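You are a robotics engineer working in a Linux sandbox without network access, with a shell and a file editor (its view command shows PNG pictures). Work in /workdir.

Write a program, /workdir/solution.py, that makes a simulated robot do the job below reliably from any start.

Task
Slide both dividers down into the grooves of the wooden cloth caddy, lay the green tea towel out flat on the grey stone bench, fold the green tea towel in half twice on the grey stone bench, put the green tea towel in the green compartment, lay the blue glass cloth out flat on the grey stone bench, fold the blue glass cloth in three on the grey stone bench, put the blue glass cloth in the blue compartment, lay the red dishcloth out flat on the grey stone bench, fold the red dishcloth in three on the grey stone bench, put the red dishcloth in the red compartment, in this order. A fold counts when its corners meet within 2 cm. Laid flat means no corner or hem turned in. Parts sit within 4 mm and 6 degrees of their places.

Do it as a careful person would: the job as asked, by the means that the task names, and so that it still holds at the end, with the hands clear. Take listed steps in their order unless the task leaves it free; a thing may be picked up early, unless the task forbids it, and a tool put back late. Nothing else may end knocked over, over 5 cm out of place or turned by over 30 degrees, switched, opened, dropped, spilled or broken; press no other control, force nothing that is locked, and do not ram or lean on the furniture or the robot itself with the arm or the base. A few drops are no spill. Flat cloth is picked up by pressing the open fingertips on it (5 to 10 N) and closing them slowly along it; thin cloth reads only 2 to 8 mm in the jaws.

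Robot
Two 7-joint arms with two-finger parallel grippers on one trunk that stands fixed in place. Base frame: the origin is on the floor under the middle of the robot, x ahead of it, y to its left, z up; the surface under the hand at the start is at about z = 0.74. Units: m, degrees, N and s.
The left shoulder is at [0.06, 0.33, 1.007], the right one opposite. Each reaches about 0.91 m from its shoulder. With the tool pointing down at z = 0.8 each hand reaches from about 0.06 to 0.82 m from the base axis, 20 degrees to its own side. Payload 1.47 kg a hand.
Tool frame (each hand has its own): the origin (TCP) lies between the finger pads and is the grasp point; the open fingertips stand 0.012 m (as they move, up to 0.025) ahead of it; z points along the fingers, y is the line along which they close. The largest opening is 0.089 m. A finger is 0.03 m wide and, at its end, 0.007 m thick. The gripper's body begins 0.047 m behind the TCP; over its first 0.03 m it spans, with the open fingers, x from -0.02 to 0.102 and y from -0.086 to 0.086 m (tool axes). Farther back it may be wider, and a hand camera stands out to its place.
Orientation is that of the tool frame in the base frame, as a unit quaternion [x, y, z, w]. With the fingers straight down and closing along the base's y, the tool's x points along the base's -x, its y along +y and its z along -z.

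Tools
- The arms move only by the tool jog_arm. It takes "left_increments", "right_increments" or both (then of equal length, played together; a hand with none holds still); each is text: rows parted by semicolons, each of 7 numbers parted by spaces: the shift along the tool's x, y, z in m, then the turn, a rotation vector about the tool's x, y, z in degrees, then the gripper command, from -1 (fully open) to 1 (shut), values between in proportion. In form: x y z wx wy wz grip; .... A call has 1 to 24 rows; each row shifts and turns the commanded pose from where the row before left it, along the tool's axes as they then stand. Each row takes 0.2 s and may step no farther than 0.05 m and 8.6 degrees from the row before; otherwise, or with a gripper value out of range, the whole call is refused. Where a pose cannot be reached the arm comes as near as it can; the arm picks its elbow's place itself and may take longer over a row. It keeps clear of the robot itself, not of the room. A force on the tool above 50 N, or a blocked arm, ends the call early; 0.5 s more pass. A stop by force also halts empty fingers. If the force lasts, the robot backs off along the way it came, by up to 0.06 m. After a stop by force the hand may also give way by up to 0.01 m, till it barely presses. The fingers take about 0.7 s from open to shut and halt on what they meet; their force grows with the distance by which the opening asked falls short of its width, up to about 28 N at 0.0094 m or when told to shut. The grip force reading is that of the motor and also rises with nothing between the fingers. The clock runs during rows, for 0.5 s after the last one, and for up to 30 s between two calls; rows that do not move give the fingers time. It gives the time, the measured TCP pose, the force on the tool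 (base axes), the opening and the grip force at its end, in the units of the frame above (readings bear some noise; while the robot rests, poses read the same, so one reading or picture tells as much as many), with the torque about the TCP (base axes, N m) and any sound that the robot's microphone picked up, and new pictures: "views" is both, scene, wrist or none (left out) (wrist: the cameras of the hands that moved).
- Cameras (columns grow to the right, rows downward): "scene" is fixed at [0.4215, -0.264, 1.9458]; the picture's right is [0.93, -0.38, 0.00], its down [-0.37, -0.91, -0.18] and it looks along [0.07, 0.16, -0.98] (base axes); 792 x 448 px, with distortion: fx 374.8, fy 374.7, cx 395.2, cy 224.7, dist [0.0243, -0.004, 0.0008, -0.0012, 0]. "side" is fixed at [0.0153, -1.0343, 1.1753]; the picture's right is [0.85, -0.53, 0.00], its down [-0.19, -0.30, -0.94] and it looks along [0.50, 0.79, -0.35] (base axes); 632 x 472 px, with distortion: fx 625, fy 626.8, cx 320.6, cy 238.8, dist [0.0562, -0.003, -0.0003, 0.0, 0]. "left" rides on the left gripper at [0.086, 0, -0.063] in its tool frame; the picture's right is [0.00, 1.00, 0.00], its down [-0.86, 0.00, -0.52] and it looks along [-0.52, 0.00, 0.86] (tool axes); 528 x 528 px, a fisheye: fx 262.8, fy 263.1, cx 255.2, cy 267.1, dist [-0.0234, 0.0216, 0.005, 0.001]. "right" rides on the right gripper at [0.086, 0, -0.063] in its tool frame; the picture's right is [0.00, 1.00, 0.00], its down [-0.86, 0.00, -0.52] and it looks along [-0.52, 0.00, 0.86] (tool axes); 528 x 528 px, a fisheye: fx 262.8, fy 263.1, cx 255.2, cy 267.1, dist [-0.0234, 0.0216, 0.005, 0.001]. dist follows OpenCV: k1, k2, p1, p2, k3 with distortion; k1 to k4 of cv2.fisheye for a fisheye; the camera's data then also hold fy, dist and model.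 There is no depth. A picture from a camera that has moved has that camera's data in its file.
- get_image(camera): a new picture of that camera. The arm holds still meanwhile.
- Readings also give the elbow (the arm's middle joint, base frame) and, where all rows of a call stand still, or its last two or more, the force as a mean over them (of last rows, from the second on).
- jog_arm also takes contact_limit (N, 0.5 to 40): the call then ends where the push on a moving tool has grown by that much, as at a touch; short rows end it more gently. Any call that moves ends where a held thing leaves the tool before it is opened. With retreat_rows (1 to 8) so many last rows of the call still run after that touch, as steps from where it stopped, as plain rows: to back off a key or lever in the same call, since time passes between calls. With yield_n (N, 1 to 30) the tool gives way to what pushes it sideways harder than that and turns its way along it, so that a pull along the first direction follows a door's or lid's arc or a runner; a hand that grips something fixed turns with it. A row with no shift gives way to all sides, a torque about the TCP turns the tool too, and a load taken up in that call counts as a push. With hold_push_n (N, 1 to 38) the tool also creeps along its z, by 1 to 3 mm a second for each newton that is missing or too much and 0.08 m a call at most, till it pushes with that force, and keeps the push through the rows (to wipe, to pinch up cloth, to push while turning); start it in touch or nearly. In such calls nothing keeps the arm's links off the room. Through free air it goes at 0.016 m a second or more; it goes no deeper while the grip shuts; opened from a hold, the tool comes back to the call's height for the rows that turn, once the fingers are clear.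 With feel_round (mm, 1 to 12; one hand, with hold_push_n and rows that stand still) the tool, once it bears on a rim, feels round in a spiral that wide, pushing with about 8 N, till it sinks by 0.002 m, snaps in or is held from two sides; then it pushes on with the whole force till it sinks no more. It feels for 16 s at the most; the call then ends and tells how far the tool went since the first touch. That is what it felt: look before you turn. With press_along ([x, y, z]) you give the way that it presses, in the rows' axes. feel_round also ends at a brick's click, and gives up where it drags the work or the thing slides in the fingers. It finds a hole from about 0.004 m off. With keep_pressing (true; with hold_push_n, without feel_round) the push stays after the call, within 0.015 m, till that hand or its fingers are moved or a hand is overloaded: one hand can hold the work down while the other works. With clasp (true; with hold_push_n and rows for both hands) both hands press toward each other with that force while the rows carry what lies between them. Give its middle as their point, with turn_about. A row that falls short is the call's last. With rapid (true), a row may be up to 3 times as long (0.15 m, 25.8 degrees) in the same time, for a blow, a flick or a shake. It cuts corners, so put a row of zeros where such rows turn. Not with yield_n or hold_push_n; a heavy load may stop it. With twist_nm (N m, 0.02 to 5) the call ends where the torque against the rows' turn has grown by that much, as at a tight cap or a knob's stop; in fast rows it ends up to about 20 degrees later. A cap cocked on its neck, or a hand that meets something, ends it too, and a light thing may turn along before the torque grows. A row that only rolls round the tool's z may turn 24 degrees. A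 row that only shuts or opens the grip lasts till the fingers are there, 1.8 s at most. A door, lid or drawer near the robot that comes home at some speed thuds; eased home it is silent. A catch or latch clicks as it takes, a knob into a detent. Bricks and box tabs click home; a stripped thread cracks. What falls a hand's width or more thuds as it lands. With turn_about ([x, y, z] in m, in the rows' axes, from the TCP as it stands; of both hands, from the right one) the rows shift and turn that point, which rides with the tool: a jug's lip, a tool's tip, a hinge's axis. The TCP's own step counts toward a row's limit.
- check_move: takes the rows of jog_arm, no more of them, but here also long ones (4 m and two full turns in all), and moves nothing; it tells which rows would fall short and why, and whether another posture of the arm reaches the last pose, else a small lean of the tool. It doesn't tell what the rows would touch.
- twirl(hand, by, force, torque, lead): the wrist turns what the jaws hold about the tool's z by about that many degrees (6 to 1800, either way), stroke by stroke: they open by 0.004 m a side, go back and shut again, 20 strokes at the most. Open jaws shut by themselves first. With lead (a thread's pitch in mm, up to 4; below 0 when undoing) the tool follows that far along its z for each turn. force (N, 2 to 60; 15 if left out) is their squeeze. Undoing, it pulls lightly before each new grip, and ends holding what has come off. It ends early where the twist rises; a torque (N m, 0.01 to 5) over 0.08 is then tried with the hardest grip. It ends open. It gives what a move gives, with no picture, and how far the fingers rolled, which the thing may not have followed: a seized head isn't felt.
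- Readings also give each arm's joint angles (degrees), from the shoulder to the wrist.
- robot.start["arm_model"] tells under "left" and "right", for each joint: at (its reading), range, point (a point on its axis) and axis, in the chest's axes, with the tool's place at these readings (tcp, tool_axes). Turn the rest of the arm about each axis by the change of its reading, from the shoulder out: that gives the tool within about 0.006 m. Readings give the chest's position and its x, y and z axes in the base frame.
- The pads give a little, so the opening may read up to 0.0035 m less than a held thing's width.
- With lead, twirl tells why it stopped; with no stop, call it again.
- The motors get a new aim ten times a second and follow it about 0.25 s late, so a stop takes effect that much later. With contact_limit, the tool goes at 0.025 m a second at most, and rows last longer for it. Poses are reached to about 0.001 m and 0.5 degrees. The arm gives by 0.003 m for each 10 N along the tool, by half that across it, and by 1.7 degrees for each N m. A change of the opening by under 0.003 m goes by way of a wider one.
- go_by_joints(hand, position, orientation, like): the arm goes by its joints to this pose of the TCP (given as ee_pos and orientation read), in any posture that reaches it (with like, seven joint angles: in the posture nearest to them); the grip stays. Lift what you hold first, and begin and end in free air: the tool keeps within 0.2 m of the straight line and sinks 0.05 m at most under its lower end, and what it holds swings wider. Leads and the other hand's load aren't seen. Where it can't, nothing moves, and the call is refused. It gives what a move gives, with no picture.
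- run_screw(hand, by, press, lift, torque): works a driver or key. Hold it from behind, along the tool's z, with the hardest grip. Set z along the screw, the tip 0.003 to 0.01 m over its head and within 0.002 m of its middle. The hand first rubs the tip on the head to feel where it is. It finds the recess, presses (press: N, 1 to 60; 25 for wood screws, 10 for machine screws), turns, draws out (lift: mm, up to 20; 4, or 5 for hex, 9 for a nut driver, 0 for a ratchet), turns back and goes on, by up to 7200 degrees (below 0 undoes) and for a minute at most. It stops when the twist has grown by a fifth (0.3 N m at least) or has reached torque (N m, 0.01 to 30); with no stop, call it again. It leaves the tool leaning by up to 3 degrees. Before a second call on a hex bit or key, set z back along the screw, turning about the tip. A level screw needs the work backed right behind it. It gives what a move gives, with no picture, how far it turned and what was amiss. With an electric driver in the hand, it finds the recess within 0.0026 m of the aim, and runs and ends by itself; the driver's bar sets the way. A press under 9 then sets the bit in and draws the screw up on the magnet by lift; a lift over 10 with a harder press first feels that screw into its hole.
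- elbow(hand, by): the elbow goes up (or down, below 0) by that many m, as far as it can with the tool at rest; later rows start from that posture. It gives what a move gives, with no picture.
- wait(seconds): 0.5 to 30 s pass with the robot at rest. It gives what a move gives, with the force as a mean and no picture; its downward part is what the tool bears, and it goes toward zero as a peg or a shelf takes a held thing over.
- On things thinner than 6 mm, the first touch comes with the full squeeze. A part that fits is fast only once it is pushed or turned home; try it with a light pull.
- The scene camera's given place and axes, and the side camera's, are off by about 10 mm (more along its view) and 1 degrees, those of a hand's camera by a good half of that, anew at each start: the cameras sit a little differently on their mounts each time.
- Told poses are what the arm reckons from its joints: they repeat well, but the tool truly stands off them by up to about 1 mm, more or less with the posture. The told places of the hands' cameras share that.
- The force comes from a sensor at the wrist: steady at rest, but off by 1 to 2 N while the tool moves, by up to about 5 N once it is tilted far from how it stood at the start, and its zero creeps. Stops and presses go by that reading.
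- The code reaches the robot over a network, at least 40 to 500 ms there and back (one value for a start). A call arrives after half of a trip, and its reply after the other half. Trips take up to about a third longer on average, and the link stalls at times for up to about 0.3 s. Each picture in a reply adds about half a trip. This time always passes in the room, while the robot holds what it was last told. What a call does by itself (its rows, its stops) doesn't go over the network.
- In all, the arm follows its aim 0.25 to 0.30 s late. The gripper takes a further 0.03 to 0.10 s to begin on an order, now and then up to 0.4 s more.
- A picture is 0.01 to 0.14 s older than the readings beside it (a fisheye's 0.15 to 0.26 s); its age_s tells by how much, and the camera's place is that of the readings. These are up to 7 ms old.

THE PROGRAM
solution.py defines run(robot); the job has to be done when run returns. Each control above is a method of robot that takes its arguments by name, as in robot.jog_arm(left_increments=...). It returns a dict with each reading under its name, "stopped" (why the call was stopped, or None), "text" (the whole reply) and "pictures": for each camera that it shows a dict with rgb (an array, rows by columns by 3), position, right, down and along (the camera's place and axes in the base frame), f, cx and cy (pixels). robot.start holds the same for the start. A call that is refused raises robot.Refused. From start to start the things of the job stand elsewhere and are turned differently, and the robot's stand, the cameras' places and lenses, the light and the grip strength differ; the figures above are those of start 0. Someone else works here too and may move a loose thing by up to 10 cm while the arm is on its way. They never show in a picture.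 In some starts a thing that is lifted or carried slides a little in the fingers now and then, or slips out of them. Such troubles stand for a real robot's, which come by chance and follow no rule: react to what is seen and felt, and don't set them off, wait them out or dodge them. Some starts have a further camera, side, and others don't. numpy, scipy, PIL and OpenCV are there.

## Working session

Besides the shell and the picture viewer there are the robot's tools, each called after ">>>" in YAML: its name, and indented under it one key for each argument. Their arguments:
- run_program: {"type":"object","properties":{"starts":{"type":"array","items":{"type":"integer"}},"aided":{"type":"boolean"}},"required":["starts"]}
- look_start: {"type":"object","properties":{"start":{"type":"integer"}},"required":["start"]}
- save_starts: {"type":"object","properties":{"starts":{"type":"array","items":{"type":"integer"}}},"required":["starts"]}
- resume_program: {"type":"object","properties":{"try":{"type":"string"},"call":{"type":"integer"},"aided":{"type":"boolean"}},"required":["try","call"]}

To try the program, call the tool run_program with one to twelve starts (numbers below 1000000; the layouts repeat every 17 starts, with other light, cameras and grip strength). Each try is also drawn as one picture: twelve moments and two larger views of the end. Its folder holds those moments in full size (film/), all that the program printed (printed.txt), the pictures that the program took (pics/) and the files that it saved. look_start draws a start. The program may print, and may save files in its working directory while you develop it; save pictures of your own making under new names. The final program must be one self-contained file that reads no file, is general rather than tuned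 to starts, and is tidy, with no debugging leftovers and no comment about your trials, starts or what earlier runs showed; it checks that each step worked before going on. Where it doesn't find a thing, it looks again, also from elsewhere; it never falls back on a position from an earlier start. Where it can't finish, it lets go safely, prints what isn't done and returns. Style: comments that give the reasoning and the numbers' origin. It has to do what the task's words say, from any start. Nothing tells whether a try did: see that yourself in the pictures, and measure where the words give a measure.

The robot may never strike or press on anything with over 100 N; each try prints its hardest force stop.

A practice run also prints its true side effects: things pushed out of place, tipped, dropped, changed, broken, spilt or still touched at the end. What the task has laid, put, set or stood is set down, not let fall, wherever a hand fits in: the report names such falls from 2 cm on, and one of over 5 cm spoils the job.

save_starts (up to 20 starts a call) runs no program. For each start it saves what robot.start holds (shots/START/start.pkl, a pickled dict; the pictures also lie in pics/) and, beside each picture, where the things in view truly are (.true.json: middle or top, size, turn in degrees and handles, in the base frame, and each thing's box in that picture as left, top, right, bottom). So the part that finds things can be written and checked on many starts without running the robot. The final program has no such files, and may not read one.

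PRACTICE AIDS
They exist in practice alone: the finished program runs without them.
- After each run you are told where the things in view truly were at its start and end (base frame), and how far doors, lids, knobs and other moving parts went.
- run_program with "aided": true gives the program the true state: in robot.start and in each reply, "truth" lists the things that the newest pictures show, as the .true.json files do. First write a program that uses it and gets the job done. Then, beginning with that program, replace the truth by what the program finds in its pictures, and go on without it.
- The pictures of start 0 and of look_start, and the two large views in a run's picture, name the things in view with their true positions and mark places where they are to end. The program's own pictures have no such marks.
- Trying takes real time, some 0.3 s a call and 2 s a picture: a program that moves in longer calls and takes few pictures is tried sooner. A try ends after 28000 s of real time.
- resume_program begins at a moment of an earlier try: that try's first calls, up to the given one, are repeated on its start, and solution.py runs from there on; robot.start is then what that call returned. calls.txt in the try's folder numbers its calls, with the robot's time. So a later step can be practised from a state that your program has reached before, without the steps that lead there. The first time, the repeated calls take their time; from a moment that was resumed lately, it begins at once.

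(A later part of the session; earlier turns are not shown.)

```bash
cd /workdir/dev; cat src/i_fold.py src/j_job.py
```

```text
# ---------------------------------------------------------------- folding and stowing

# (part of the way, part of the height) for laying down what hangs. It starts level, to drag the foot out.
LANDING = [(np.sin(a) ** 1.3, np.cos(a) ** 1.3) for a in np.radians(np.linspace(0, 90, 9))]
ONE_HAND_TURN = 8  # turned farther by one hand, a long strip would bend


class Folder(Cloth):
    """Single layers are folded by their creases, since a hem that is carried over in a pinch stays turned back.
    A pinch from above misses lower layers, so folded cloth is taken by one end, over the bench's edge."""

    open_side = np.zeros(2)  # from the middle of a folded towel toward its loose corners
    rejected = 0

    def push(self, frame, length, width, goal, turn):
        """Slide the cloth, whose length runs along the frame, as far toward its goal as the hands can in one go.
        A long one needs both hands to turn as a whole."""
        choices = either_hand(Hold(frame.centre, frame.yaw + 90, 0.08, 90 if width > 0.1 else 30))
        if length > 0.3 and abs(turn) > ONE_HAND_TURN:
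            spots = np.array([(0.35, 0), (0.25, 0)] if width < 0.2 else [(0.35, 0), (0.25, 0.3), (0.25, -0.3), (0, 0.35)]) * [length, width]
            choices = [{h: Hold(frame.to_base(SIDE[h] * spot), frame.yaw, 0.06, 90) for h in HANDS} for spot in (*spots, *-spots)]
        for part in (1, 0.5, 0.25):
            try:
                self.place = frame.centre + part * (goal - frame.centre)
                self.work.slide(choices, frame.centre, self.place, part * turn)
                self.open_side = Frame(0, 0, part * turn).to_base(self.open_side)
                return self.see()
            except NoRoom:
                pass
        raise Trouble("the hands cannot slide it")

    def square_up(self, outline, *crease):
        """Slide the cloth till its long side runs across the lane and both hands reach the crease, and pull it square."""
        w = self.work
        pulls = 0
        for _ in range(8):
            quad, frame = Quad(outline), outline.box()[0]
            turn = wrap(90 - frame.yaw, 90 if self.long == self.short else 180)
            placed = abs(turn) < 18 and (quad.corners.min(axis=0) > [w.front + 0.01, w.lane_right() + 0.01]).all()
            poses = placed and self.crease_poses(quad, *crease)
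            if not poses:
                outline = self.push(frame, self.long, self.short, self.work_place(self.long), turn)
            elif np.ptp(quad.diagonals) > 0.007 and pulls < 3 and self.unskew(quad):
                outline, pulls = self.see(), pulls + 1
            else:
                DEV.result(self, "before", quad=quad, extra=("skew", mm(np.ptp(quad.diagonals))))  #DEV
                return poses
        raise Trouble("the hands have no room on the crease")

    def unskew(self, quad):
        """Limp cloth keeps whatever skew it has, and its corners would miss each other by as much.
        So the hands bear on the ends of the shorter diagonal and draw them apart. Tells whether they had room."""
        a, b = quad.corners[quad.diagonals.argmin()::2]
        DEV.log("UNSKEW", mm(np.diff(quad.diagonals)), "true", DEV.skew(self))  #DEV
        return any(self.work.draw_apart([a + inset * unit(b - a), b + inset * unit(a - b)], np.ptp(quad.diagonals) / 2 + 0.002, 5)
                   for inset in (0.035, 0.06))

    def crease_poses(self, quad, part, gap):
        """How both hands pinch the line that lies this part of the way from the near side to the far."""
        near_right, far_right, far_left, near_left = quad.corners
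        ends = {"right": near_right + part * (far_right - near_right), "left": near_left + part * (far_left - near_left)}
        along = unit(ends["left"] - ends["right"])
        for inset in (0.018, 0.03):
            plan = self.work.pair_plan({h: Hold(ends[h] - SIDE[h] * inset * along, bearing(along), gap, 0) for h in HANDS})
            if plan:
                DEV.log("CREASE", inset, {h[0]: (round(p.yaw), round(norm(p.lean))) for h, p in plan[1].items()})  #DEV
                return plan[1], across(along)
        return None

    def lay_off(self, hands, forward):
        """Let go so that what stands between the fingers topples forward."""
        w = self.work
        self.held = [w.pose(h).tip[:2] for h in hands]
        w.move({h: w.pose(h).but(gap=0.02).shifted(UP * 0.006) for h in hands})
        w.set_gap({h: 0.02 for h in hands})
        w.carry(*({h: w.pose(h).shifted(at(0.03 * forward, up)) for h in hands} for up in (0.012, 0.08)), speed=0.12)

    def halve(self, outline):
        """Lift the cloth by its long middle line, and trail it down with the halves hanging together."""
        w = self.work
        poses, forward = self.square_up(outline, 0.512, 0.04)
        w.pinch(poses)
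        now = {h: w.pose(h) for h in HANDS}
        hang = (self.short - max(w.gathered[h] for h in HANDS)) / 2 + 0.005
        end = (now["left"].tip[0] + now["right"].tip[0]) / 2 - 0.46
        start = end - hang - 0.055

        def both(ahead, height):
            return {h: aloft(p.tip[:2] + ahead * forward, height, p.yaw, p.lean) for h, p in now.items()}

        w.carry(both(0.3 * start, hang + 0.02), both(start, hang + 0.03), speed=0.12)
        w.check_hold(HANDS)
        DEV.hanging(self, forward)  #DEV
        w.carry(*(both(start + (end - start) * ahead, 0.008 + (hang + 0.004) * up) for ahead, up in LANDING), speed=0.1)
        self.place = (now["left"].tip[:2] + now["right"].tip[:2]) / 2 + (end - hang / 2) * forward
        self.lay_off(HANDS, forward)
        self.open_side = -forward
        outline = self.check_fold(self.long, self.short / 2)
        # The next fold will hide these corners. Hems within a finger's width of each other score under 0.18.
        a, b, c, d = Quad(outline).corners
        DEV.log("RAGGED", round(raggedness(outline, a, b, d), 3), round(raggedness(outline, d, c, a), 3))  #DEV
        if max(raggedness(outline, a, b, d), raggedness(outline, d, c, a)) > 0.185 * self.slack():
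            self.reject("the corners do not meet")
        return outline

    def take_end(self, outline, length, width, aside=0.0):
        """Push a folded cloth over the bench's edge and grip that end, aside from its middle toward the loose corners.
        Corners that hang free would spread, so if they all lie at one end, it is that one."""
        w = self.work
        y = max(w.lane_right() + width / 2 + 0.025, 0.02)
        for _ in range(6):
            frame = outline.box()[0]
            turn = wrap(180 * (self.open_side @ frame.u > 0.5) - frame.yaw)
            if abs(turn) < (ONE_HAND_TURN if length > 0.3 else 15) and abs(frame.centre[1] - y) < 0.05:
                break
            outline = self.push(frame, length, width, np.array([max(w.front + length / 2 + 0.02, 0.44), y + 0.02]), turn)
            keep = DEV.picks; DEV.result(self, "slid", outline); DEV.picks = keep  #DEV
        frame, size = outline.box()
        # It stops early, since a white hem does not show in the outline, and an end that has drooped stays so.
        goal = np.array([w.front - OVERHANG + 0.008 + size[0] / 2, y])
        w.slide([{"left": Hold(frame.to_base([0.15 - size[0] / 2, 0]), frame.yaw, min(0.08, width - 0.03), 15)}], frame.centre, goal, -frame.yaw, stay=True)
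        DEV.folder = self  #DEV
        aside *= np.sign(self.open_side[1])
        w.scoop(y + aside, self.colour)
        w.back_off(["left"])
        w.check_hold(["right"])
        # Smooth layers read 1.1 mm and 0.87 mm for each. Less is a missed layer, more a pucker.
        if abs((w.gap("right") - 0.0011) / 0.00087 - self.long * self.short / (length * width)) > 0.65 * self.slack():
            self.reject("the layers do not lie smoothly between the fingers")
        return aside

    def slack(self):
        """The checks begin stricter than the task, since an outline understates how far hidden corners miss.
        They ease a little once they have turned down several folds of the same cloth."""
        return np.clip(1 + 0.08 * (self.rejected - 3), 1, 1.4)

    def reject(self, why):
        self.rejected += 1
        raise Trouble(why)

    def halve_again(self, outline):
        """Carry one end of the strip over onto the other. Up and down at 45 degrees, the part that is
        in the air always hangs plumb, and does not pull at the part that lies."""
        w = self.work
        self.take_end(outline, self.long, self.short / 2)
        start = w.pose("right").tip[:2]
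        # Sliding bends a strip a little, so its far end is looked at again.
        w.travel({"left": w.viewpoint("left", start + [0.8 * self.long, 0.03], 0.29, 270)})
        outline = find_cloth(w.look("left"), self.colour, w)
        if outline is None:
            raise Trouble("the far end of the cloth does not show")
        far = Quad(outline).corners[1:3].mean(axis=0)
        DEV.log("FAR", mm(far - [w.front - OVERHANG + self.long + 0.004, start[1]]), "quad", mm(Quad(outline).corners - start), "true", mm(DEV.corners(self)[:, :2] - start)); DEV.draw(outline, "_far", Quad(outline).corners)  #DEV
        w.travel({"left": w.aside("left", [0, -0.1])})
        end = np.array([w.front - OVERHANG + self.long - BITE + 0.01, far[1]])  # the jaws give 10 mm back
        top = 0.5 * norm(end - start)
        way = ((0.2, 0.4, 15), (0.42, 0.85, 0), (0.58, 0.85, 0), (0.8, 0.45, -15), (0.95, 0.15, -30), (1, 0.0, -30))
        w.carry(*({"right": aloft(start + part * (end - start), 0.015 + height * top, 270, (lean, 0))} for part, height, lean in way), speed=0.1)
        w.check_hold(["right"])
        DEV.track(self)  #DEV
        DEV.snap("right", "flip")  #DEV
        self.lay_off(["right"], unit(end - start))
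        self.place, self.open_side = (start + 3 * far) / 4, np.array([1, np.sign(self.open_side[1])])
        return self.check_fold(self.long / 2, self.short / 2)

    def fold_in_three(self, outline):
        """Lift the line one third in from the far hem and carry it over the near hem: a zigzag of three layers."""
        w = self.work
        part, gap = 0.67, 0.04
        poses, forward = self.square_up(outline, part, gap)
        w.pinch(poses, {h: forward for h in HANDS})
        now = {h: w.pose(h) for h in HANDS}
        way = part * self.long - 0.65 * gap  # what the jaws gather has gone that much of the way already
        top, taut = 0.058, 0.002
        w.carry(*({h: aloft(p.tip[:2] + way * (1 - np.cos(np.pi * k)) / 2 * forward - SIDE[h] * taut * across(forward), 0.003 + 0.009 * k + top * np.sin(np.pi * k), p.yaw, p.lean)
                   for h, p in now.items()} for k in np.linspace(0.1, 1, 10)), speed=0.1)
        self.place = self.place + self.long / 3 * forward
        DEV.log("ZEND", w.force("left"), w.force("right")); DEV.snap("left", "zend"); DEV.snap("right", "zend"); DEV.log("ZTRUE", DEV.miss(self, ""))  #DEV
        self.lay_off(HANDS, forward)
        return self.check_fold(self.long, self.short / 3)

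    def check_fold(self, length, width):
        """Layers that do not meet make the packet larger than one of them, or its opposite sides unlike."""
        outline = self.see()
        excess = outline.box()[1] - [length, width]
        DEV.result(self, f"fold{length*1000:.0f}x{width*1000:.0f}", outline, extra=("excess", mm(excess), "wavy", round(waviness(outline.dye, outline.mask), 1)))  #DEV
        taper = np.abs(np.subtract(*Quad(outline).lengths.reshape(2, 2))).max()
        if max(np.abs(excess).max() / 0.021, taper / 0.0145, waviness(outline.dye, outline.mask) / 16) > self.slack():
            self.reject("the fold came out crooked")
        return outline

    def fold(self, outline):
        return self.halve_again(self.halve(outline)) if self.colour == "green" else self.fold_in_three(outline)

    def stow(self, outline):
        """Let the packet hang by one end, and draw it down into its compartment."""
        w = self.work
        length, width = (self.long / 2, self.short / 2) if self.colour == "green" else (self.long, self.short / 3)
        self.in_compartment()
        aside = self.take_end(outline, length, width, 0.018)
        w.travel({"left": w.aside("left", [0, -0.1])})
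        hang = length - BITE
        tip = w.pose("right").tip[:2]
        w.carry(*({"right": aloft(tip + [ahead * hang, 0], up * (hang + 0.08), 270, (lean, 0))}
                  for ahead, up, lean in ((0.08, 0.2, 30), (0.3, 0.5, 10), (0.7, 0.75, 0), (0.8, 1, 0))), speed=0.12)
        w.check_hold(["right"])
        DEV.track(self)  #DEV
        goal = w.caddy.to_base([0, COMPARTMENTS[self.colour][0]])
        inward = w.caddy.u * -np.sign(w.caddy.u @ [0.5, 1])
        yaw = 225 + wrap(bearing(inward) + 90 - 225, 180)
        goal = goal - 0.7 * aside * heading(yaw)

        def along(ahead, height, lean=0.0):
            return {"right": aloft(goal + ahead * inward, height, yaw, -lean * inward)}

        # A foot that lands upright is run over and tucked in. One that is drawn in over the rim can only trail.
        wall, end = -CADDY_HALF[0], hang - length / 2 - 0.007
        w.carry(along(wall - 0.03, hang + 0.08), along(wall - 0.03, hang + 0.02), speed=0.15)
        DEV.track(self)  #DEV
        w.carry(along(wall + 0.045, hang - 0.005), along(wall + 0.07, hang - 0.09, 10), along(end - 0.03, 0.04, 28), along(end, 0.028, 33), speed=0.1)
        w.check_hold(["right"])
        DEV.snap("right", "laid"); DEV.track(self)  #DEV
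        w.slip_out(inward)
        lines, wavy = self.in_compartment()
        DEV.stowed(self, lines); DEV.log("WAVY", round(wavy))  #DEV
        # The outermost white line may lie one stripe, 30 mm, in from each edge.
        excess = np.ptp(np.percentile(lines, [1, 99], axis=0), axis=0) - [length, width] if len(lines) > 300 else -np.ones(2)
        if excess.min() < -0.05 or excess.max() > 0.025 or wavy > 18 * self.slack():
            self.reject("it does not lie folded in its compartment")
# ---------------------------------------------------------------- the job

def clear_lane(work, cloth, waiting):
    """See to it that this cloth, and no other, lies in the lane. A neighbour may cling to one that is carried."""
    fetched = False
    for _ in range(12):
        views = work.lane_views()
        present = [c for c in (cloth, *waiting) if any(c.shows_in_lane(view) for view in views)]
        if present == [cloth]:
            return
        if fetched and len(present) > 1:
            present[0].unhook(present[-1])
        if present:
            present[-1].park()
        else:
            cloth.fetch()
        fetched = not present
    raise Trouble("the cloths do not come apart")


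def put_away(work, cloth, waiting):
    clear_lane(work, cloth, waiting)
    cloth.stow(cloth.fold(cloth.lay_flat()))


def withdraw(work):
    """Set down what is held and lift both hands clear."""
    for step in (work.put_down, lambda: work.set_gap({h: 0.04 for h in HANDS}), *(lambda h=h: work.rise(h, 0.9) for h in HANDS)):
        try:
            step()
        except (Trouble, work.robot.Refused):
            pass


def attempt(work, step):
    """Do a step over until its own checks pass. Gives the last trouble if they never do."""
    for _ in range(10):
        try:
            return step()
        except TimeoutError as trouble:
            return trouble
        except (Trouble, work.robot.Refused) as trouble:
            DEV.log("TROUBLE", trouble)  #DEV
            last = trouble
            withdraw(work)
    return last


def run(robot):
    work = Hands(robot)
    DEV.work = work  #DEV
    cloths = [Folder(work, colour, parking) for colour, parking in (("green", -0.8), ("blue", -0.8), ("red", -1.0))]
    steps = {"finding the caddy": work.survey, "setting the dividers": lambda: Dividers(work).set_both()}
    for i, cloth in enumerate(cloths):
        steps[f"folding and stowing the {cloth.colour} cloth"] = lambda i=i: put_away(work, cloths[i], cloths[i + 1:])
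    for i, step in enumerate(steps.values()):
        DEV.log("STATE step", list(steps)[i], f"t{time.time() - DEV.t0:.0f}")  #DEV
        trouble = attempt(work, step)
        if trouble:
            print(f"Not done: {', '.join(list(steps)[i:])} ({trouble}).")
            break
    else:
        print("Done.")
    withdraw(work)
```

```bash
cd /workdir/dev; cat src/g_hands.py
```

```text
# ---------------------------------------------------------------- handling cloth

PITCHES = (0, -10, 10, -20, 20, -30, -40)  # the other way the camera would soon reach the bench
FIRM_GAP = 0.0017  # less in the jaws is a shred of hem, which will slip out
OVERHANG = 0.022  # so much cloth juts out over an edge and droops only 5 mm
BITE = 0.018  # and so much of that comes between the pads
TIP_EDGE = 0.011  # half the width of a fingertip


class Hold:
    """Where to pinch: the spot, the bearing of the ridge that the jaws raise, and their opening.
    way is a shift along the bench for which the hand must have room too."""

    def __init__(self, xy, ridge, gap=0.04, leeway=22, floor=BENCH_Z, way=None):
        self.xy, self.ridge, self.gap, self.leeway, self.floor = np.array(xy, float), ridge, gap, leeway, floor
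        self.stations = [np.zeros(3)] if way is None else [np.zeros(3), at(way, 0)]


def corner_hold(tip, leeway=22, way=None):
    """A ridge along the bisector can be smoothed out again, whereas one across it leaves a dog's ear."""
    return Hold(tip.xy - 0.024 * heading(tip.outward), tip.outward, leeway=leeway, way=way)


def either_hand(hold):
    return [{hand: hold} for hand in HANDS]


def resting(xy, yaw, pitch, gap, floor=BENCH_Z):
    """Both fingertips on the floor. Pitched, they touch with their edges on the wrist's side."""
    return tip_pose(at(xy, floor + TIP_EDGE * abs(np.sin(np.radians(pitch)))), yaw, pitch * heading(yaw), gap)


def aloft(xy, height, yaw, lean=(0.0, 0.0)):
    """Shut fingertips at this height over the bench."""
    return tip_pose(at(xy, BENCH_Z + height), yaw, lean)


def parted(poses, up, away):
    """The hands raised, and the right one drawn away from the left."""
    return {h: pose.shifted([0, -away * (h == "right"), up]) for h, pose in poses.items()}


class Hands(Workplace):
    """The moves with which cloth is looked at, picked up and put down."""

    def __init__(self, robot):
        super().__init__(robot)
        self.gathered = {}  # how much cloth each hand's last pinch drew together

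    def lane_right(self):
        """The lane is the free bench that both hands reach: from this y, beside the caddy, to the wall."""
        return float(self.caddy.to_base(CADDY_HALF * CORNERS)[:, 1].max())

    def lane_middle(self, width):
        """The best y for the middle of something this wide: as near to the robot's middle as there is room."""
        least, most = self.lane_right() + 0.05 + width / 2, self.left_wall - 0.07 - width / 2
        return max(least, 0.03) if least < most else (least + most) / 2

    def travel(self, goals, *then):
        """Bring empty hands to their goals by the first way that has room."""
        def raised(poses, apart):
            out = {}
            for h, pose in poses.items():
                p = [min(pose.p[0], self.back - 0.13), min(pose.p[1] + SIDE[h] * apart, self.left_wall - 0.13), max(pose.p[2], 0.9)]
                out[h] = self.within_reach(h, pose.but(p=p, lean=(0, 0)))
            return out

        now = {h: self.pose(h) for h in goals}
        ways = [[], [raised(goals, 0.06)], *([raised(now, apart), raised(goals, apart)] for apart in (0.06, 0.2, 0.35))]
        # Hands that are close together have to part before either of them turns.
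        ways += [[parted(now, 0.06, 0), parted(now, 0.06, 0.16), *way, parted(goals, 0, 0.16)] for way in ways[3:]]
        for way in ways:
            try:
                return self.move(*self.eased(self.track([*way, goals], 0.22))[1:-1], goals, *then)
            except NoRoom:
                pass
        raise NoRoom("the hands find no way there")

    def straighten(self):
        for hand in HANDS:
            pose = self.pose(hand)
            if norm(self.body(hand, pose)[0][-1] - self.read[hand + "_elbow"]) > 0.035 or abs(self.read[hand + "_joint angles"][2]) > 25:
                self.swing(hand, pose)

    def aside(self, hand, xy):
        """Where a hand waits while the other one works at xy."""
        if hand == "right":
            return Pose([0.42, min(xy[1] - 0.42, -0.25), 0.98], 170, gap=0.04)
        if xy[1] < self.left_wall - 0.42:
            return Pose([0.49, self.left_wall - 0.13, 1.03], 265, gap=0.04)
        return Pose([0.41, self.left_wall - 0.13, 1.3], 255, gap=0.04)

    def look_down(self, xy, height=0.31):
        """A view of the bench around xy from the left hand, with the right one drawn aside."""
        xy = np.clip(xy, [0.48, -0.2], [self.back - 0.14, self.left_wall - 0.1])
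        self.travel({"left": self.viewpoint("left", xy, height, 270), "right": self.aside("right", xy)})
        self.straighten()
        return self.look("left")

    def lane_views(self):
        return [self.look_down([self.front + 0.28, y], 0.38) for y in (self.lane_right() + 0.15, self.left_wall - 0.16)]

    def look_right(self, xy, height=0.3):
        """A view of the bench around xy from the right hand, beyond the lane."""
        self.travel({"left": self.aside("left", [0, min(xy[1], -0.1)])})
        self.rise("right", 0.92)
        self.swing("right", self.viewpoint("right", xy, height, self.middle_yaw("right", xy) - 30))
        return self.look("right")

    def pinch_poses(self, hand, hold):
        """(cost, pose) of the ways in which a hand can take a hold, best first. The hand may only
        pitch about the closing line, since both fingertips have to bear on the bench."""
        options = []
        for twist in (t for t in (0, 22, -22, 45, -45, 68, -68, 90) if abs(t) <= hold.leeway):
            for yaw in self.yaws(hand, hold.xy, hold.ridge + twist, slack=17):
                for pitch in PITCHES:
                    pose = resting(hold.xy + TIP_EDGE * np.sign(pitch) * heading(yaw), yaw, pitch, hold.gap, hold.floor)
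                    if all(self.can_land(hand, pose.shifted(by), hold.floor > BENCH_Z) for by in hold.stations):
                        cost = (twist / 40) ** 2 + abs(pitch) / 12 + (abs(yaw - self.middle_yaw(hand, hold.xy)) / 170) ** 3
                        options.append((cost, pose))
        return sorted(options, key=lambda option: option[0])

    def fits(self, hand, pose, in_caddy=False):
        """Whether a hand on the bench keeps off the walls and the caddy."""
        centres, radii = self.body(hand, pose)
        room = np.r_[self.from_caddy(centres[:2]) + in_caddy, self.room_around(centres[2:])]
        return min((room - radii).min(), self.elbow_room(hand, centres)) > 0.004

    def can_land(self, hand, pose, in_caddy=False):
        above = pose.shifted(UP * 0.06)
        return self.reaches(hand, above) and self.fits(hand, pose, in_caddy) and self.fits(hand, above, in_caddy)

    def can_part(self, poses):
        return all(self.clearance(parted(poses, *by)) > 0.004 for by in ((0, 0), (0.06, 0), (0.06, 0.05), (0.06, 0.1)))

    def pair_plan(self, holds, extra_cost=lambda hand, pose: 0.0):
        """(cost, poses) of the cheapest way to take {hand: Hold} with room between the hands, or None."""
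        options = {h: sorted(((c + extra_cost(h, p), p) for c, p in self.pinch_poses(h, holds[h])), key=lambda x: x[0])[:20] for h in HANDS}
        pairs = sorted(((a + b, {"left": p, "right": q}) for a, p in options["left"] for b, q in options["right"]), key=lambda x: x[0])
        return next(((cost, poses) for cost, poses in pairs[:120]
                     if all(self.can_part({h: p.shifted(part * holds[h].stations[-1]) for h, p in poses.items()})
                            for part in (0, 1, 0.3, 0.6))), None)

    def touch_down(self, poses, newtons, rows=4, height=0.06):
        self.travel(*(parted(poses, z, 0) for z in (height, 0.025, 0.012, 0.006)))
        self.press({h: [p.gap] * rows for h, p in poses.items()}, newtons)

    def close_on(self, hands, newtons, still=None):
        """Close the fingers slowly along the cloth that they bear on."""
        gaps = {h: self.asked_gap[h] for h in hands}
        steps = int(min(gaps.values()) / 0.0036)  # steps under 3 mm would go by way of a wider opening
        # Rubbing on the bench can halt the fingers, and they then squeeze only 9.4 mm farther.
        # So the order to shut comes when they are all but there, and again if they still end slack.
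        self.press({h: [*np.linspace(gap, 0.004, steps)[1:], 0] for h, gap in gaps.items()}, newtons, still)
        first = {h: (self.gap(h), self.read[h + "_finger_force"]) for h in hands}  #DEV
        slack = [h for h in hands if self.holds(h) and self.read[h + "_finger_force"] < 15]
        if slack:
            self.press({h: [self.gap(h) + 0.002, 0] for h in slack}, 3)
        DEV.log("PINCH", newtons, " ".join(f"{h[0]} {gaps[h]*1000:.0f} p{norm(self.pose(h).lean):.0f} {first[h][0]*1000:.1f}/{first[h][1]:.0f} ={self.gap(h)*1000:.1f}" for h in hands))  #DEV
        self.gathered.update(gaps)

    def pinch(self, poses, still=None):
        """Press the open fingertips on the cloth and close them, wider each time that they miss."""
        for height, least in ((0.06, FIRM_GAP), (0.025, FIRM_GAP), (0.025, EMPTY_GAP)):
            self.touch_down(poses, 8, height=height)
            self.close_on(poses, 8, still)
            poses = {h: p.opened(p.gap + 0.008) for h, p in poses.items() if self.gap(h) < least}
            if not poses:
                return
            self.set_gap({h: p.gap for h, p in poses.items()})
        raise Trouble("the fingers did not catch the cloth")

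    def press(self, gaps, newtons, still=None):
        """Bear on the bench while the fingers go through these openings. With still ({hand: plan direction})
        a hand moves along, so that the cloth stays where it is on that side of it."""
        rows = {}
        for hand in gaps:
            pose = self.pose(hand)
            side = at(still[hand] if still else (0, 0), 0)
            drift = -0.5 * abs(pose.axes[:, 1] @ unit(side)) * pose.axes.T @ side
            rows[hand] = [(drift * change, np.zeros(3), gap) for gap, change in zip(gaps[hand], np.diff([pose.gap, *gaps[hand]]))]
            rows[hand][-1] = (np.zeros(3), *rows[hand][-1][1:])  # a row without a shift waits for the fingers
        self.play(rows, hold_push_n=newtons)

    def draw_apart(self, spots, by, newtons):
        """Bear on two spots of cloth and draw them apart. Tells whether the hands had room."""
        spots = sorted(spots, key=lambda spot: -spot[1])
        along = unit(spots[0] - spots[1])
        way = {h: SIDE[h] * by / 2 * along for h in HANDS}
        plan = self.pair_plan({h: Hold(spot, bearing(along), 0.015, 90, way=way[h]) for h, spot in zip(HANDS, spots)})
        if plan:
            self.touch_down(plan[1], newtons)
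            self.move(*[{h: self.pose(h).shifted(at(way[h], 0)) for h in HANDS}] * 2, speed=0.02, hold_push_n=newtons)
            self.back_off(HANDS)
        return bool(plan)

    def slide_plans(self, hand, hold, way):
        """(cost, poses) of the ways in which a hand can go along with a hold. way: the cloth's frames."""
        spots = [frame.to_base(way[0].to_own(hold.xy)) for frame in way]
        yaws = [y for t in range(-60, 91, 30) if abs(t) <= hold.leeway for y in self.yaws(hand, hold.xy, hold.ridge + t, slack=15)]
        plans = []
        for yaw, wanted in itertools.product(yaws, (0, -20, 20)):
            roll = max(abs(yaw + frame.yaw - self.middle_yaw(hand, xy)) for frame, xy in zip(way, spots))
            poses = []
            for frame, xy in zip(way, spots) if roll < 160 else ():
                options = (resting(xy, yaw + frame.yaw, pitch, hold.gap) for pitch in sorted(PITCHES, key=lambda p: abs(p - wanted)))
                poses.append(next((p for p in options if self.can_land(hand, p)), None))
                if poses[-1] is None:
                    break
            if poses and poses[-1]:
                plans.append((max(norm(p.lean) for p in poses) / 12 + (roll / 170) ** 3 + abs(wrap(yaw - hold.ridge, 180)) / 200, poses))
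        return plans

    def slide(self, choices, middle, goal, turn=0.0, stay=False):
        """Push a cloth about on the bench, so that it turns while its middle goes to goal. choices: the
        {hand: Hold} to pick from. Cloth grips cloth better than stone, so all of it follows, folds and all."""
        count = int(max(norm(goal - middle) / 0.04, abs(turn) / 12)) + 2
        way = [Frame(*(middle + part * (goal - middle)), part * turn) for part in np.linspace(0, 1, count)]
        plans = [(sum(cost for cost, _ in picked), [dict(zip(holds, poses)) for poses in zip(*(poses for _, poses in picked))])
                 for holds in choices for picked in itertools.product(*(self.slide_plans(h, holds[h], way) for h in holds))]
        track = next((track for _, track in sorted(plans, key=lambda plan: plan[0])
                      if len(track[0]) == 1 or all(self.can_part(poses) for poses in (track[0], *track[:0:-1]))), None)
        if track is None:
            DEV.log("NO SLIDE", middle, goal, turn, [{h[0]: (x[h].xy, len(self.slide_plans(h, x[h], way))) for h in x} for x in choices])  #DEV
            raise NoRoom("the hands cannot slide it there")
        for idle in set(HANDS) - set(track[0]):
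            self.travel({idle: self.aside(idle, max((poses[OTHER[idle]].p for poses in track), key=lambda p: SIDE[idle] * p[1]))})
        self.touch_down(track[0], 5)
        sunk = {h: self.pose(h).p - pose.p for h, pose in track[0].items()}
        self.move(*({h: p.shifted(sunk[h]) for h, p in poses.items()} for poses in track[1:]), speed=0.12, hold_push_n=5)
        if not stay:
            self.back_off(sunk)

    def overhang(self, y, colour):
        """How far the longest layer juts out, by its dye and its white lines against the shade under the bench."""
        grid = Grid((self.front - 0.06, y - 0.02), (self.front + 0.03, y + 0.02), BENCH_Z + 0.001, 0.001)
        rgb = self.look("right").sample(grid.points)
        light = rgb.max(axis=-1) / np.median(rgb[-25:].max(axis=-1))
        # The floor has dark reds and blues of its own, but no green.
        cloth = (tint(rgb, colour) > 0.14) & (light > (0.2 if colour == "green" else 0.5)) | (light > 0.6)
        # A dark band under 11 mm wide is only the shadow of one layer on the next.
        bare = ndimage.binary_opening(ndimage.uniform_filter1d(cloth.mean(axis=1), 3) < 0.35, np.ones(11))
        return self.front - grid.xy[bare, 0, 0].max(initial=0) - grid.cell

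    def scoop(self, y, colour):
        """The left hand bears on a packet and feeds its end out over the bench's front edge, and the right one
        grips all the layers there.

        The lower finger passes under it as flat as the robot's own base plate allows. Cloth buckles rather
        than slide up the pad, so the finger then rises and levels out about the spot on which the end rests.
        """
        def under(ahead, up, tilt, depth=0.021, gap=0.062):
            along, upper = (np.array([np.cos(a), 0, np.sin(a)]) for a in np.radians([tilt - 90, tilt]))
            return tip_pose([self.front - OVERHANG + ahead, y, BENCH_Z + up] + depth * along + gap / 2 * upper, 270, (tilt, 0), gap)

        self.travel({"right": under(0, 0, 32, -0.06)})
        self.swing("right", under(0, 0, 32, -0.06))
        for _ in range(5):
            # While it is still on the stone the end hardly shows, so it is fed out in short steps.
            pin, seen = self.pose("left"), self.overhang(y, colour)
            self.go("left", *[pin.shifted([seen - OVERHANG if seen > 0.005 else -0.011, 0, 0])] * 2, speed=0.03, hold_push_n=5)
            DEV.log("SCOOP overhang", mm(seen), mm(pin.p[0] - self.pose("left").p[0]))  #DEV
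            if seen > 0.005:
                break
        else:
            raise Trouble("the end of the cloth is not at the edge")
        DEV.snap("right", "scoop0"); DEV.track(DEV.folder)  #DEV
        self.go("right", *(under(-0.007, -0.005, 32, depth) for depth in (0, 0.013, 0.021)), speed=0.12)
        self.go("right", under(-0.002, -0.004, 32), under(-0.002, 0.005, 38, gap=0.052), under(-0.001, 0.014, 46, gap=0.042),
                *(under(0.003, 0.022, 51, gap=gap) for gap in np.linspace(0.032, 0.004, 7)), speed=0.05)
        self.set_gap({"right": 0.0})
        DEV.log("SCOOP first", round(self.gap("right") * 1000, 1), self.read["right_finger_force"])  #DEV
        if self.holds("right") and self.read["right_finger_force"] < 15:  # halted by the first, loose touch
            self.play({"right": [(np.zeros(3), np.zeros(3), gap) for gap in (self.gap("right") + 0.002, 0.0)]})
        DEV.snap("right", "scoop3"); DEV.log("SCOOP", round(self.gap("right") * 1000, 1), self.read["right_finger_force"], self.force("right")); DEV.track(DEV.folder)  #DEV

    def slip_out(self, forward):
        """Let go of an end: the upper finger lifts off, then the lower one slips out from under it."""
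        pose = self.pose("right")
        upper = pose.axes[:, 1] * -np.sign(pose.axes[:2, 1] @ forward)
        wide = [pose.opened(gap).shifted(upper * (gap - 0.004) / 2) for gap in (0.008, 0.016, 0.024, 0.032, 0.032)]
        out = at(0.012 * forward, 0) - 0.035 * pose.axes[:, 2]
        self.go("right", *wide, wide[-1].shifted(out), wide[-1].shifted(out + UP * 0.05), speed=0.08)

    def check_hold(self, hands):
        if not all(self.holds(h) for h in hands):
            raise Trouble("it has slipped out of the fingers")

    def let_go(self, hands, gap=0.04):
        self.set_gap({h: gap for h in hands})
        self.back_off(hands)

    def smooth_off(self, hands, still=None, beyond=0.016):
        """Undo a pinch: the cloth keeps its creases unless the fingers rub them out as they open."""
        self.press({h: [0] * 4 + [*np.linspace(0, self.gathered[h] + beyond, 9)] for h in hands}, 4, still)
        self.back_off(hands)

    def back_off(self, hands):
        self.carry({h: self.pose(h).shifted(UP * 0.07) for h in hands}, speed=0.15)

    def trail(self, poses_at, length, start, end):
        """Lay down what hangs by this length over start, drawing it to end.

        The way down is flattest where the foot lands, so that the foot is dragged out and not run over.
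        """
        along = unit(end - start)
        way = [(start + 0.02 * along, length), (start + 0.11 * along, length - 0.045), (end - 0.04 * along, 0.02), (end, 0.004)]
        self.carry(*(poses_at(xy, height) for xy, height in way), speed=0.18)

    def put_down(self):
        """After a mishap: set down whatever is in the fingers, well inside the bench's edges."""
        for hand in HANDS:
            if self.asked_gap[hand] == 0 and not self.holds(hand):
                self.set_gap({hand: 0.04})
        now = {h: self.pose(h) for h in HANDS if self.holds(h)}
        if not now:
            return
        tips = np.array([pose.tip for pose in now.values()])
        if tips[:, 2].max() > BENCH_Z + 0.02:
            inward = np.maximum([self.front + 0.16, self.lane_right() + 0.06] - tips[:, :2].min(axis=0), 0)
            self.carry({h: p.shifted(at(inward, 0)) for h, p in now.items()},
                       {h: aloft(p.tip[:2] + inward, 0.01, p.yaw) for h, p in now.items()}, speed=0.15)
        self.smooth_off(now)
```

```bash
cd /workdir/dev; cat src/e_work.py; grep -v "^ *[0-9.]* *call" ../runs/044_start135/log.txt | cut -c1-170 | head -70
```

```text
# ---------------------------------------------------------------- the workplace

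class Workplace(Arms):
    """The arms together with what is known of the room: bench, walls, caddy and camera mounts."""

    def __init__(self, robot):
        super().__init__(robot)
        self.mount = {camera: np.zeros(6) for camera in (*HANDS, "scene")}
        self.caddy = self.tray = None
        self.front, self.back, self.left_wall = -np.inf, np.inf, np.inf
        self.seated = []  # the grooves that hold a divider

    def room_around(self, points):
        x, y, z = points.T
        room = np.min([self.back - x, self.left_wall - y, z - np.where(x < self.front, BASE_PLATE_Z, BENCH_Z)], axis=0)
        return np.minimum(room, self.from_caddy(points)) if self.caddy else room

    def from_caddy(self, points):
        beyond = np.column_stack([np.abs(self.caddy.to_own(points)) - CADDY_HALF, points[:, 2] - CADDY_RIM])
        return np.linalg.norm(np.maximum(beyond, 0), axis=1)

    def free_floor(self, xy, z=BENCH_Z):
        """How far each plan position is from the caddy's walls and dividers, the bench's edge and, low down, the tray."""
        uv = self.caddy.to_own(xy)
        beyond = (np.abs(uv) - CADDY_HALF).max(axis=1)
        free = np.where(beyond > 0, beyond, np.minimum(-beyond - CADDY_WALL, np.abs(uv[:, 1:] - self.seated).min(axis=1, initial=1)))
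        if self.tray and z < BENCH_Z + 0.02:
            free = np.minimum(free, (np.abs(self.tray.to_own(xy)) - TRAY_HALF).max(axis=1))
        return np.minimum(free, xy[:, 0] - self.front + 0.02)

    def picture(self, camera):
        # A fisheye's picture is up to 0.26 s older than its told place, so the hand rests that long.
        time.sleep(0.25)
        return balanced(self.robot.get_image(camera=camera)["pictures"][camera])

    def look(self, camera):
        return View(self.picture(camera), self.mount[camera])

    def viewpoint(self, hand, xy, height, yaw):
        """A pose that shows xy on the bench in the middle of the picture's free part. That lies about
        8 degrees ahead of the plumb line of the camera, which sits 0.086 m behind the fingers."""
        ahead = 0.086 - 0.14 * (height + 0.063)
        return self.within_reach(hand, Pose(at(xy + ahead * heading(yaw), BENCH_Z + height), yaw, gap=FULL_GAP))

    def rest(self, hand):
        """Out of the other hand's way, with the camera turned outward."""
        return Pose([0.40, 0.30 * SIDE[hand], 1.05], 180 + 80 * SIDE[hand], gap=self.asked_gap[hand])

    def rise(self, hand, z):
        pose = self.pose(hand)
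        if pose.p[2] < z - 0.01:
            self.go(hand, self.within_reach(hand, pose.but(p=at(pose.p, z))))

    def survey(self):
        """Find the caddy, and use it as a target to measure how both hand cameras really sit."""
        self.swing("right", self.rest("right"))
        bench_pictures = []
        for pose in (Pose([0.52, 0.2, 1.06], 90), Pose([0.5, 0.34, 1.06], 90, lean=(0, 20))):
            self.swing("left", pose)
            bench_pictures.append(self.picture("left"))
        for _ in range(4):
            if self.calibrate_right():
                break
        else:
            raise Trouble("the caddy was not found")
        for _ in range(3):
            if self.calibrate_left():
                break
        self.front, self.back, self.left_wall = bench_limits(*(View(p, self.mount["left"]) for p in bench_pictures))
        self.measure_front()
        DEV.log("bench", self.front, self.back, self.left_wall)  #DEV

    def measure_front(self):
        """A finger has to pass close by the bench's edge, so that is looked at from straight above."""
        self.swing("right", Pose([self.front, -0.03, BENCH_Z + 0.14], 270, gap=FULL_GAP))
        grid = Grid((self.front - 0.03, -0.03), (self.front + 0.025, 0.09), BENCH_Z, 0.001)
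        brightness = np.median(self.look("right").sample(grid.points).min(axis=-1), axis=1)
        self.front = float(grid.xy[ndimage.gaussian_filter1d(brightness, 1.5, order=1).argmax(), 0, 0])
        self.swing("right", self.rest("right"))

    def calibrate_right(self):
        self.swing("right", self.rest("right"))
        caddy = spot_caddy(self.look("right")) or spot_caddy(self.look("scene"))
        if caddy is None:
            return False
        # Turning the hand tells the camera's offset from the caddy's place, and shifting it tells
        # the camera's turn from the caddy's.
        pictures = []
        for turn, offset, height in ((-90, (0.05, 0.07), 0.27), (0, (-0.10, 0.0), 0.2), (90, (0.03, -0.08), 0.15)):
            target = caddy.centre + offset
            self.swing("right", self.viewpoint("right", target, height, self.middle_yaw("right", target) + turn))
            pictures.append(self.picture("right"))
        spotted = [spot_caddy(View(p), caddy) for p in pictures]
        if None in spotted:
            return False
        # A first guess: the place at which the caddy shows is its own, less the camera's offset.
        effect = np.vstack([np.hstack([np.eye(2), -View(p).axes[:2, :2]]) for p in pictures])
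        shown = np.concatenate([s.centre for s in spotted])
        guess = np.linalg.lstsq(effect, shown, rcond=None)[0]
        if np.abs(effect @ guess - shown).max() > 0.015:
            return False  # it was moved between two pictures
        fit = fit_caddy(pictures, Frame(*guess[:2], spotted[1].yaw), np.r_[0.7 * guess[2:], np.zeros(4)], ("caddy", "mount"))
        if fit:
            self.caddy, self.mount["right"] = fit
        return bool(fit)

    def calibrate_left(self):
        self.swing("right", self.viewpoint("right", self.caddy.centre * [0.85, 1] - [0, 0.17], 0.25, 100))
        pictures = []
        for yaw, offset, height in ((265, (-0.04, 0.16), 0.27), (180, (-0.08, 0.15), 0.2)):
            self.swing("left", self.viewpoint("left", self.caddy.centre + offset, height, yaw))
            pictures.append(self.picture("left"))
        self.swing("left", self.rest("left"))
        self.go("right", self.viewpoint("right", self.caddy.centre, 0.25, 100))
        before = self.caddy
        if not self.see_caddy(self.picture("right")) or self.caddy.apart(before) > 0.003:
            return False
        fit = fit_caddy(pictures, self.caddy, np.zeros(6), ("mount",))
        if fit:
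            self.mount["left"] = fit[1]
        return bool(fit)

    def see_caddy(self, picture):
        """Check the caddy's place in a picture of the right hand, and follow it if it was moved."""
        rough = spot_caddy(View(picture, self.mount["right"]), self.caddy)
        fit = rough and fit_caddy([picture], rough, self.mount["right"], ("caddy",), walls=self.seated)
        if fit:
            self.caddy = fit[0]
        elif rough and rough.apart(self.caddy) > 0.012:
            self.caddy = rough
        return bool(fit)
STATE step finding the caddy t0
#1 go_by_joints {'hand': 'right', 'position': [0.4, -0.3, 1.05], 'like': [5.0562133410525405, 10.0, 0.0, 100.0, 0.0, 80.0, 85.05621334105254], 'orientation': [0.766044443
      r [0.3997, -0.3003, 1.0499] F [-0.4, 0.3, 0.7] T [-0.04, -0.05, 0.0] gap 0.0887 0.0 elb [-0.03 -0.34  1.29] [  6 -27   0 129   0  78  85]
#2 go_by_joints {'hand': 'left', 'position': [0.52, 0.2, 1.06], 'like': [15.762705737391514, 10.0, 0.0, 100.0, 0.0, 80.0, -74.23729426260849], 'orientation': [-0.70710678
      l [0.5201, 0.2003, 1.0595] F [-0.2, 0.0, 0.3] T [0.0, -0.03, -0.02] gap 0.0887 0.1 elb [0.11 0.32 1.3 ] [ 29   0 -13 102   0  78 -74]
#3 get_image {'camera': 'left'} real 2/9 sim 7.6
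#4 go_by_joints {'hand': 'left', 'position': [0.5, 0.34, 1.06], 'like': [-1.3143704192098653, 10.0, 0.0, 100.0, 0.0, 80.0, -91.31437041920987], 'orientation': [-0.6963642
      l [0.4999, 0.3404, 1.0598] F [0.1, -0.1, 0.0] T [0.01, 0.02, 0.01] gap 0.0887 0.1 elb [0.08 0.32 1.3 ] [ -6  -7  14 110 -18  79 -78]
#5 get_image {'camera': 'left'} real 1/12 sim 9.6
#6 go_by_joints {'hand': 'right', 'position': [0.4, -0.3, 1.05], 'like': [5.0562133410525405, 10.0, 0.0, 100.0, 0.0, 80.0, 85.05621334105254], 'orientation': [0.766044443
      r [0.3998, -0.3002, 1.0501] F [-0.2, 0.5, 0.0] T [-0.06, -0.04, 0.0] gap 0.0887 0.0 elb [-0.03 -0.34  1.29] [  6 -27   0 129   0  78  85]
#7 get_image {'camera': 'right'} real 1/14 sim 10.9
spot caddy [ 0.418 -0.28 ] 182.0 0.74
#8 go_by_joints {'hand': 'right', 'position': [0.45688478275285976, -0.17222121831571405, 1.01], 'like': [21.682503348254187, 10.0, 0.0, 100.0, 0.0, 80.0, 95.287643706861
      r [0.4569, -0.172, 1.0102] F [-0.2, -0.1, 0.4] T [0.01, -0.04, 0.0] gap 0.0887 0.1 elb [ 0.06 -0.32  1.31] [ 15 -10   6 120   1  70  95]
#9 get_image {'camera': 'right'} real 1/19 sim 13.4
#10 go_by_joints {'hand': 'right', 'position': [0.2697204608879816, -0.2893679508501624, 0.94], 'like': [10.980969194269676, 10.0, 0.0, 100.0, 0.0, 80.0, 0.0], 'orientati
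      r [0.2694, -0.2891, 0.9402] F [-0.3, -0.3, 0.1] T [0.05, -0.04, 0.01] gap 0.0887 0.0 elb [-0.15 -0.37  1.21] [ 11 -56   0 163   0  73   0]
#11 get_image {'camera': 'right'} real 1/24 sim 16.6
#12 go_by_joints {'hand': 'right', 'position': [0.44368567367221545, -0.4160140963359875, 0.89], 'like': [-12.614993349681413, 10.0, 0.0, 100.0, 0.0, 80.0, -98.2106447582
      r [0.4436, -0.4168, 0.8902] F [-0.2, 0.1, -0.1] T [0.0, -0.03, 0.0] gap 0.0887 0.0 elb [ 0.07 -0.34  1.31] [ -8  -9  -5 140  -1  49 -98]
#13 get_image {'camera': 'right'} real 1/28 sim 19.7
spot caddy [ 0.42  -0.276] 182.0 0.69
spot caddy [ 0.422 -0.28 ] 182.0 0.55
spot caddy [ 0.412 -0.268] 181.0 0.47
fit caddy [  0.4171  -0.2742 182.2415  -0.0026   0.0041  -0.0101   0.0006   0.4336  -0.828 ] n [209. 516.] median miss 0.165
#14 go_by_joints {'hand': 'right', 'position': [0.34718104088378005, -0.4026686338654484, 0.99], 'like': [-14.171899874651388, 10.0, 0.0, 100.0, 0.0, 80.0, 65.82810012534
      r [0.3465, -0.4028, 0.9895] F [-0.4, -0.1, 0.3] T [0.03, -0.06, 0.0] gap 0.0887 0.2 elb [-0.07 -0.3   1.27] [-15 -36   0 145   0  71  66]
#15 go_by_joints {'hand': 'left', 'position': [0.3736331256950339, -0.15343797209835625, 1.01], 'like': [57.00418776032055, 10.0, 0.0, 100.0, 0.0, 80.0, 142.0041877603205
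      l [0.3735, -0.1537, 1.01] F [-0.1, -0.1, 0.2] T [0.02, -0.02, -0.02] gap 0.0887 0.1 elb [0.13 0.2  1.26] [ 66  20 -11  84   4  76 139]
#16 get_image {'camera': 'left'} real 1/39 sim 30.3
#17 go_by_joints {'hand': 'left', 'position': [0.28788531884443663, -0.12420782488750334, 0.94], 'like': [63.3309355897447, 10.0, 0.0, 100.0, 0.0, 80.0, 63.3309355897447]
      l [0.2881, -0.1236, 0.9398] F [-0.3, -0.4, 0.0] T [0.06, -0.04, 0.0] gap 0.0887 0.1 elb [0.1  0.24 1.29] [ 65   9  -2 111   0  60  63]
#18 get_image {'camera': 'left'} real 1/42 sim 33.0
#19 go_by_joints {'hand': 'left', 'position': [0.4, 0.3, 1.05], 'like': [5.022789669174671, 10.0, 0.0, 100.0, 0.0, 80.0, 85.02278966917467], 'orientation': [0.76604444311
      l [0.4003, 0.2994, 1.0499] F [-0.2, -0.3, 0.0] T [0.04, -0.02, -0.02] gap 0.0887 0.1 elb [-0.02  0.34  1.29] [  4 -27   1 129   0  78  85]
#20 jog_arm {'right_increments': 4} real 2/46 sim 38.0
      r [0.4093, -0.2315, 0.9902] F [-0.3, -0.2, 0.0] T [0.04, -0.04, 0.01] gap 0.0887 0.2 elb [-0.01 -0.3   1.3 ] [ -6 -23  20 134   8  68  88]
#21 get_image {'camera': 'right'} real 1/48 sim 38.0
spot caddy [ 0.4171 -0.2742] 182.24149668405738 0.87
fit caddy [  0.4151  -0.2737 182.1827  -0.0026   0.0041  -0.0101   0.0006   0.4336  -0.828 ] n [ 99. 206.] median miss 0.134
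fit caddy [  0.4151  -0.2737 182.1827   0.0102   0.0035   0.0076   1.7271  -1.5485  -1.3945] n [ 98. 298.] median miss 0.907
#22 go_by_joints {'hand': 'right', 'position': [0.34548457901244073, -0.4021330619106679, 0.99], 'like': [-14.151689793807236, 10.0, 0.0, 100.0, 0.0, 80.0, 65.84831020619
      r [0.3458, -0.4011, 0.9898] F [-0.2, 0.2, 0.0] T [-0.03, -0.03, 0.01] gap 0.0887 0.1 elb [-0.07 -0.29  1.27] [-15 -36   1 145   0  71  66]
#23 go_by_joints {'hand': 'left', 'position': [0.3716372881993406, -0.1529024001435757, 1.01], 'like': [57.141983129941835, 10.0, 0.0, 100.0, 0.0, 80.0, 142.1419831299418
      l [0.3721, -0.1526, 1.0099] F [-0.1, -0.5, -0.2] T [0.07, -0.01, -0.01] gap 0.0887 0.0 elb [0.13 0.2  1.26] [ 67  20 -13  84   4  76 139]
#24 get_image {'camera': 'left'} real 1/54 sim 43.9
#25 go_by_joints {'hand': 'left', 'position': [0.28588948134874337, -0.1236722529327228, 0.94], 'like': [63.50539288901285, 10.0, 0.0, 100.0, 0.0, 80.0, 63.50539288901285
      l [0.2858, -0.1239, 0.9399] F [0.0, -0.3, 0.3] T [0.04, 0.0, -0.01] gap 0.0887 0.0 elb [0.1  0.24 1.29] [ 64   8   0 111   0  60  64]
#26 get_image {'camera': 'left'} real 1/58 sim 47.4
#27 go_by_joints {'hand': 'left', 'position': [0.4, 0.3, 1.05], 'like': [5.022789669174671, 10.0, 0.0, 100.0, 0.0, 80.0, 85.02278966917467], 'orientation': [0.76604444311
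      l [0.4001, 0.3003, 1.0504] F [-0.5, -0.3, -0.1] T [0.04, -0.06, -0.02] gap 0.0887 0.0 elb [-0.02  0.34  1.29] [  4 -27   1 129   0  78  85]
#28 jog_arm {'right_increments': 4} real 2/62 sim 52.3
      r [0.4063, -0.2348, 0.9918] F [0.0, 0.4, 0.3] T [-0.05, 0.0, 0.0] gap 0.0887 0.0 elb [-0.01 -0.3   1.3 ] [ -7 -24  20 135   9  68  87]
#29 get_image {'camera': 'right'} real 1/64 sim 52.3
spot caddy [ 0.4151 -0.2737] 182.18271365288345 0.88
fit caddy [  0.4149  -0.2735 182.2095  -0.0026   0.0041  -0.0101   0.0006   0.4336  -0.828 ] n [100. 208.] median miss 0.139
fit caddy [  0.4149  -0.2735 182.2095   0.011    0.0046   0.0077   1.9375  -1.6824  -1.4574] n [ 96. 293.] median miss 0.928
#30 go_by_joints {'hand': 'right', 'position': [0.34533968385347, -0.401971041803615, 0.99], 'like': [-14.1280127117615, 10.0, 0.0, 100.0, 0.0, 80.0, 65.8719872882385], '
      r [0.3463, -0.4009, 0.9897] F [-0.5, 0.0, -0.3] T [0.01, -0.08, 0.0] gap 0.0887 0.1 elb [-0.06 -0.29  1.28] [-16 -36   2 145   1  71  66]
#31 go_by_joints {'hand': 'left', 'position': [0.3714668233064339, -0.15274038003652285, 1.01], 'like': [57.1474968607681, 10.0, 0.0, 100.0, 0.0, 80.0, 142.14749686076811
      l [0.3721, -0.1521, 1.0099] F [-0.3, -0.5, 0.0] T [0.07, -0.05, -0.02] gap 0.0887 0.1 elb [0.13 0.2  1.27] [ 67  20 -12  85   4  76 140]
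#32 get_image {'camera': 'left'} real 1/71 sim 58.2
#33 go_by_joints {'hand': 'left', 'position': [0.28571901645583664, -0.12351023282566995, 0.94], 'like': [63.5144731647508, 10.0, 0.0, 100.0, 0.0, 80.0, 63.5144731647508]
      l [0.2859, -0.1238, 0.9402] F [0.1, -0.4, 0.1] T [0.06, 0.03, -0.01] gap 0.0887 0.0 elb [0.1  0.24 1.29] [ 64   8   0 111   0  60  63]
#34 get_image {'camera': 'left'} real 1/75 sim 61.7
#35 go_by_joints {'hand': 'left', 'position': [0.4, 0.3, 1.05], 'like': [5.022789669174671, 10.0, 0.0, 100.0, 0.0, 80.0, 85.02278966917467], 'orientation': [0.76604444311
      l [0.4001, 0.3008, 1.0501] F [-0.1, -0.1, 0.2] T [0.02, -0.02, -0.02] gap 0.0887 0.1 elb [-0.03  0.34  1.29] [  4 -27   0 129   0  78  84]
#36 jog_arm {'right_increments': 4} real 1/79 sim 65.7
      r [0.4073, -0.2307, 0.991] F [0.1, 0.3, 0.3] T [-0.03, 0.0, 0.02] gap 0.0887 0.0 elb [-0.01 -0.3   1.3 ] [ -8 -24  21 134   9  68  88]
```

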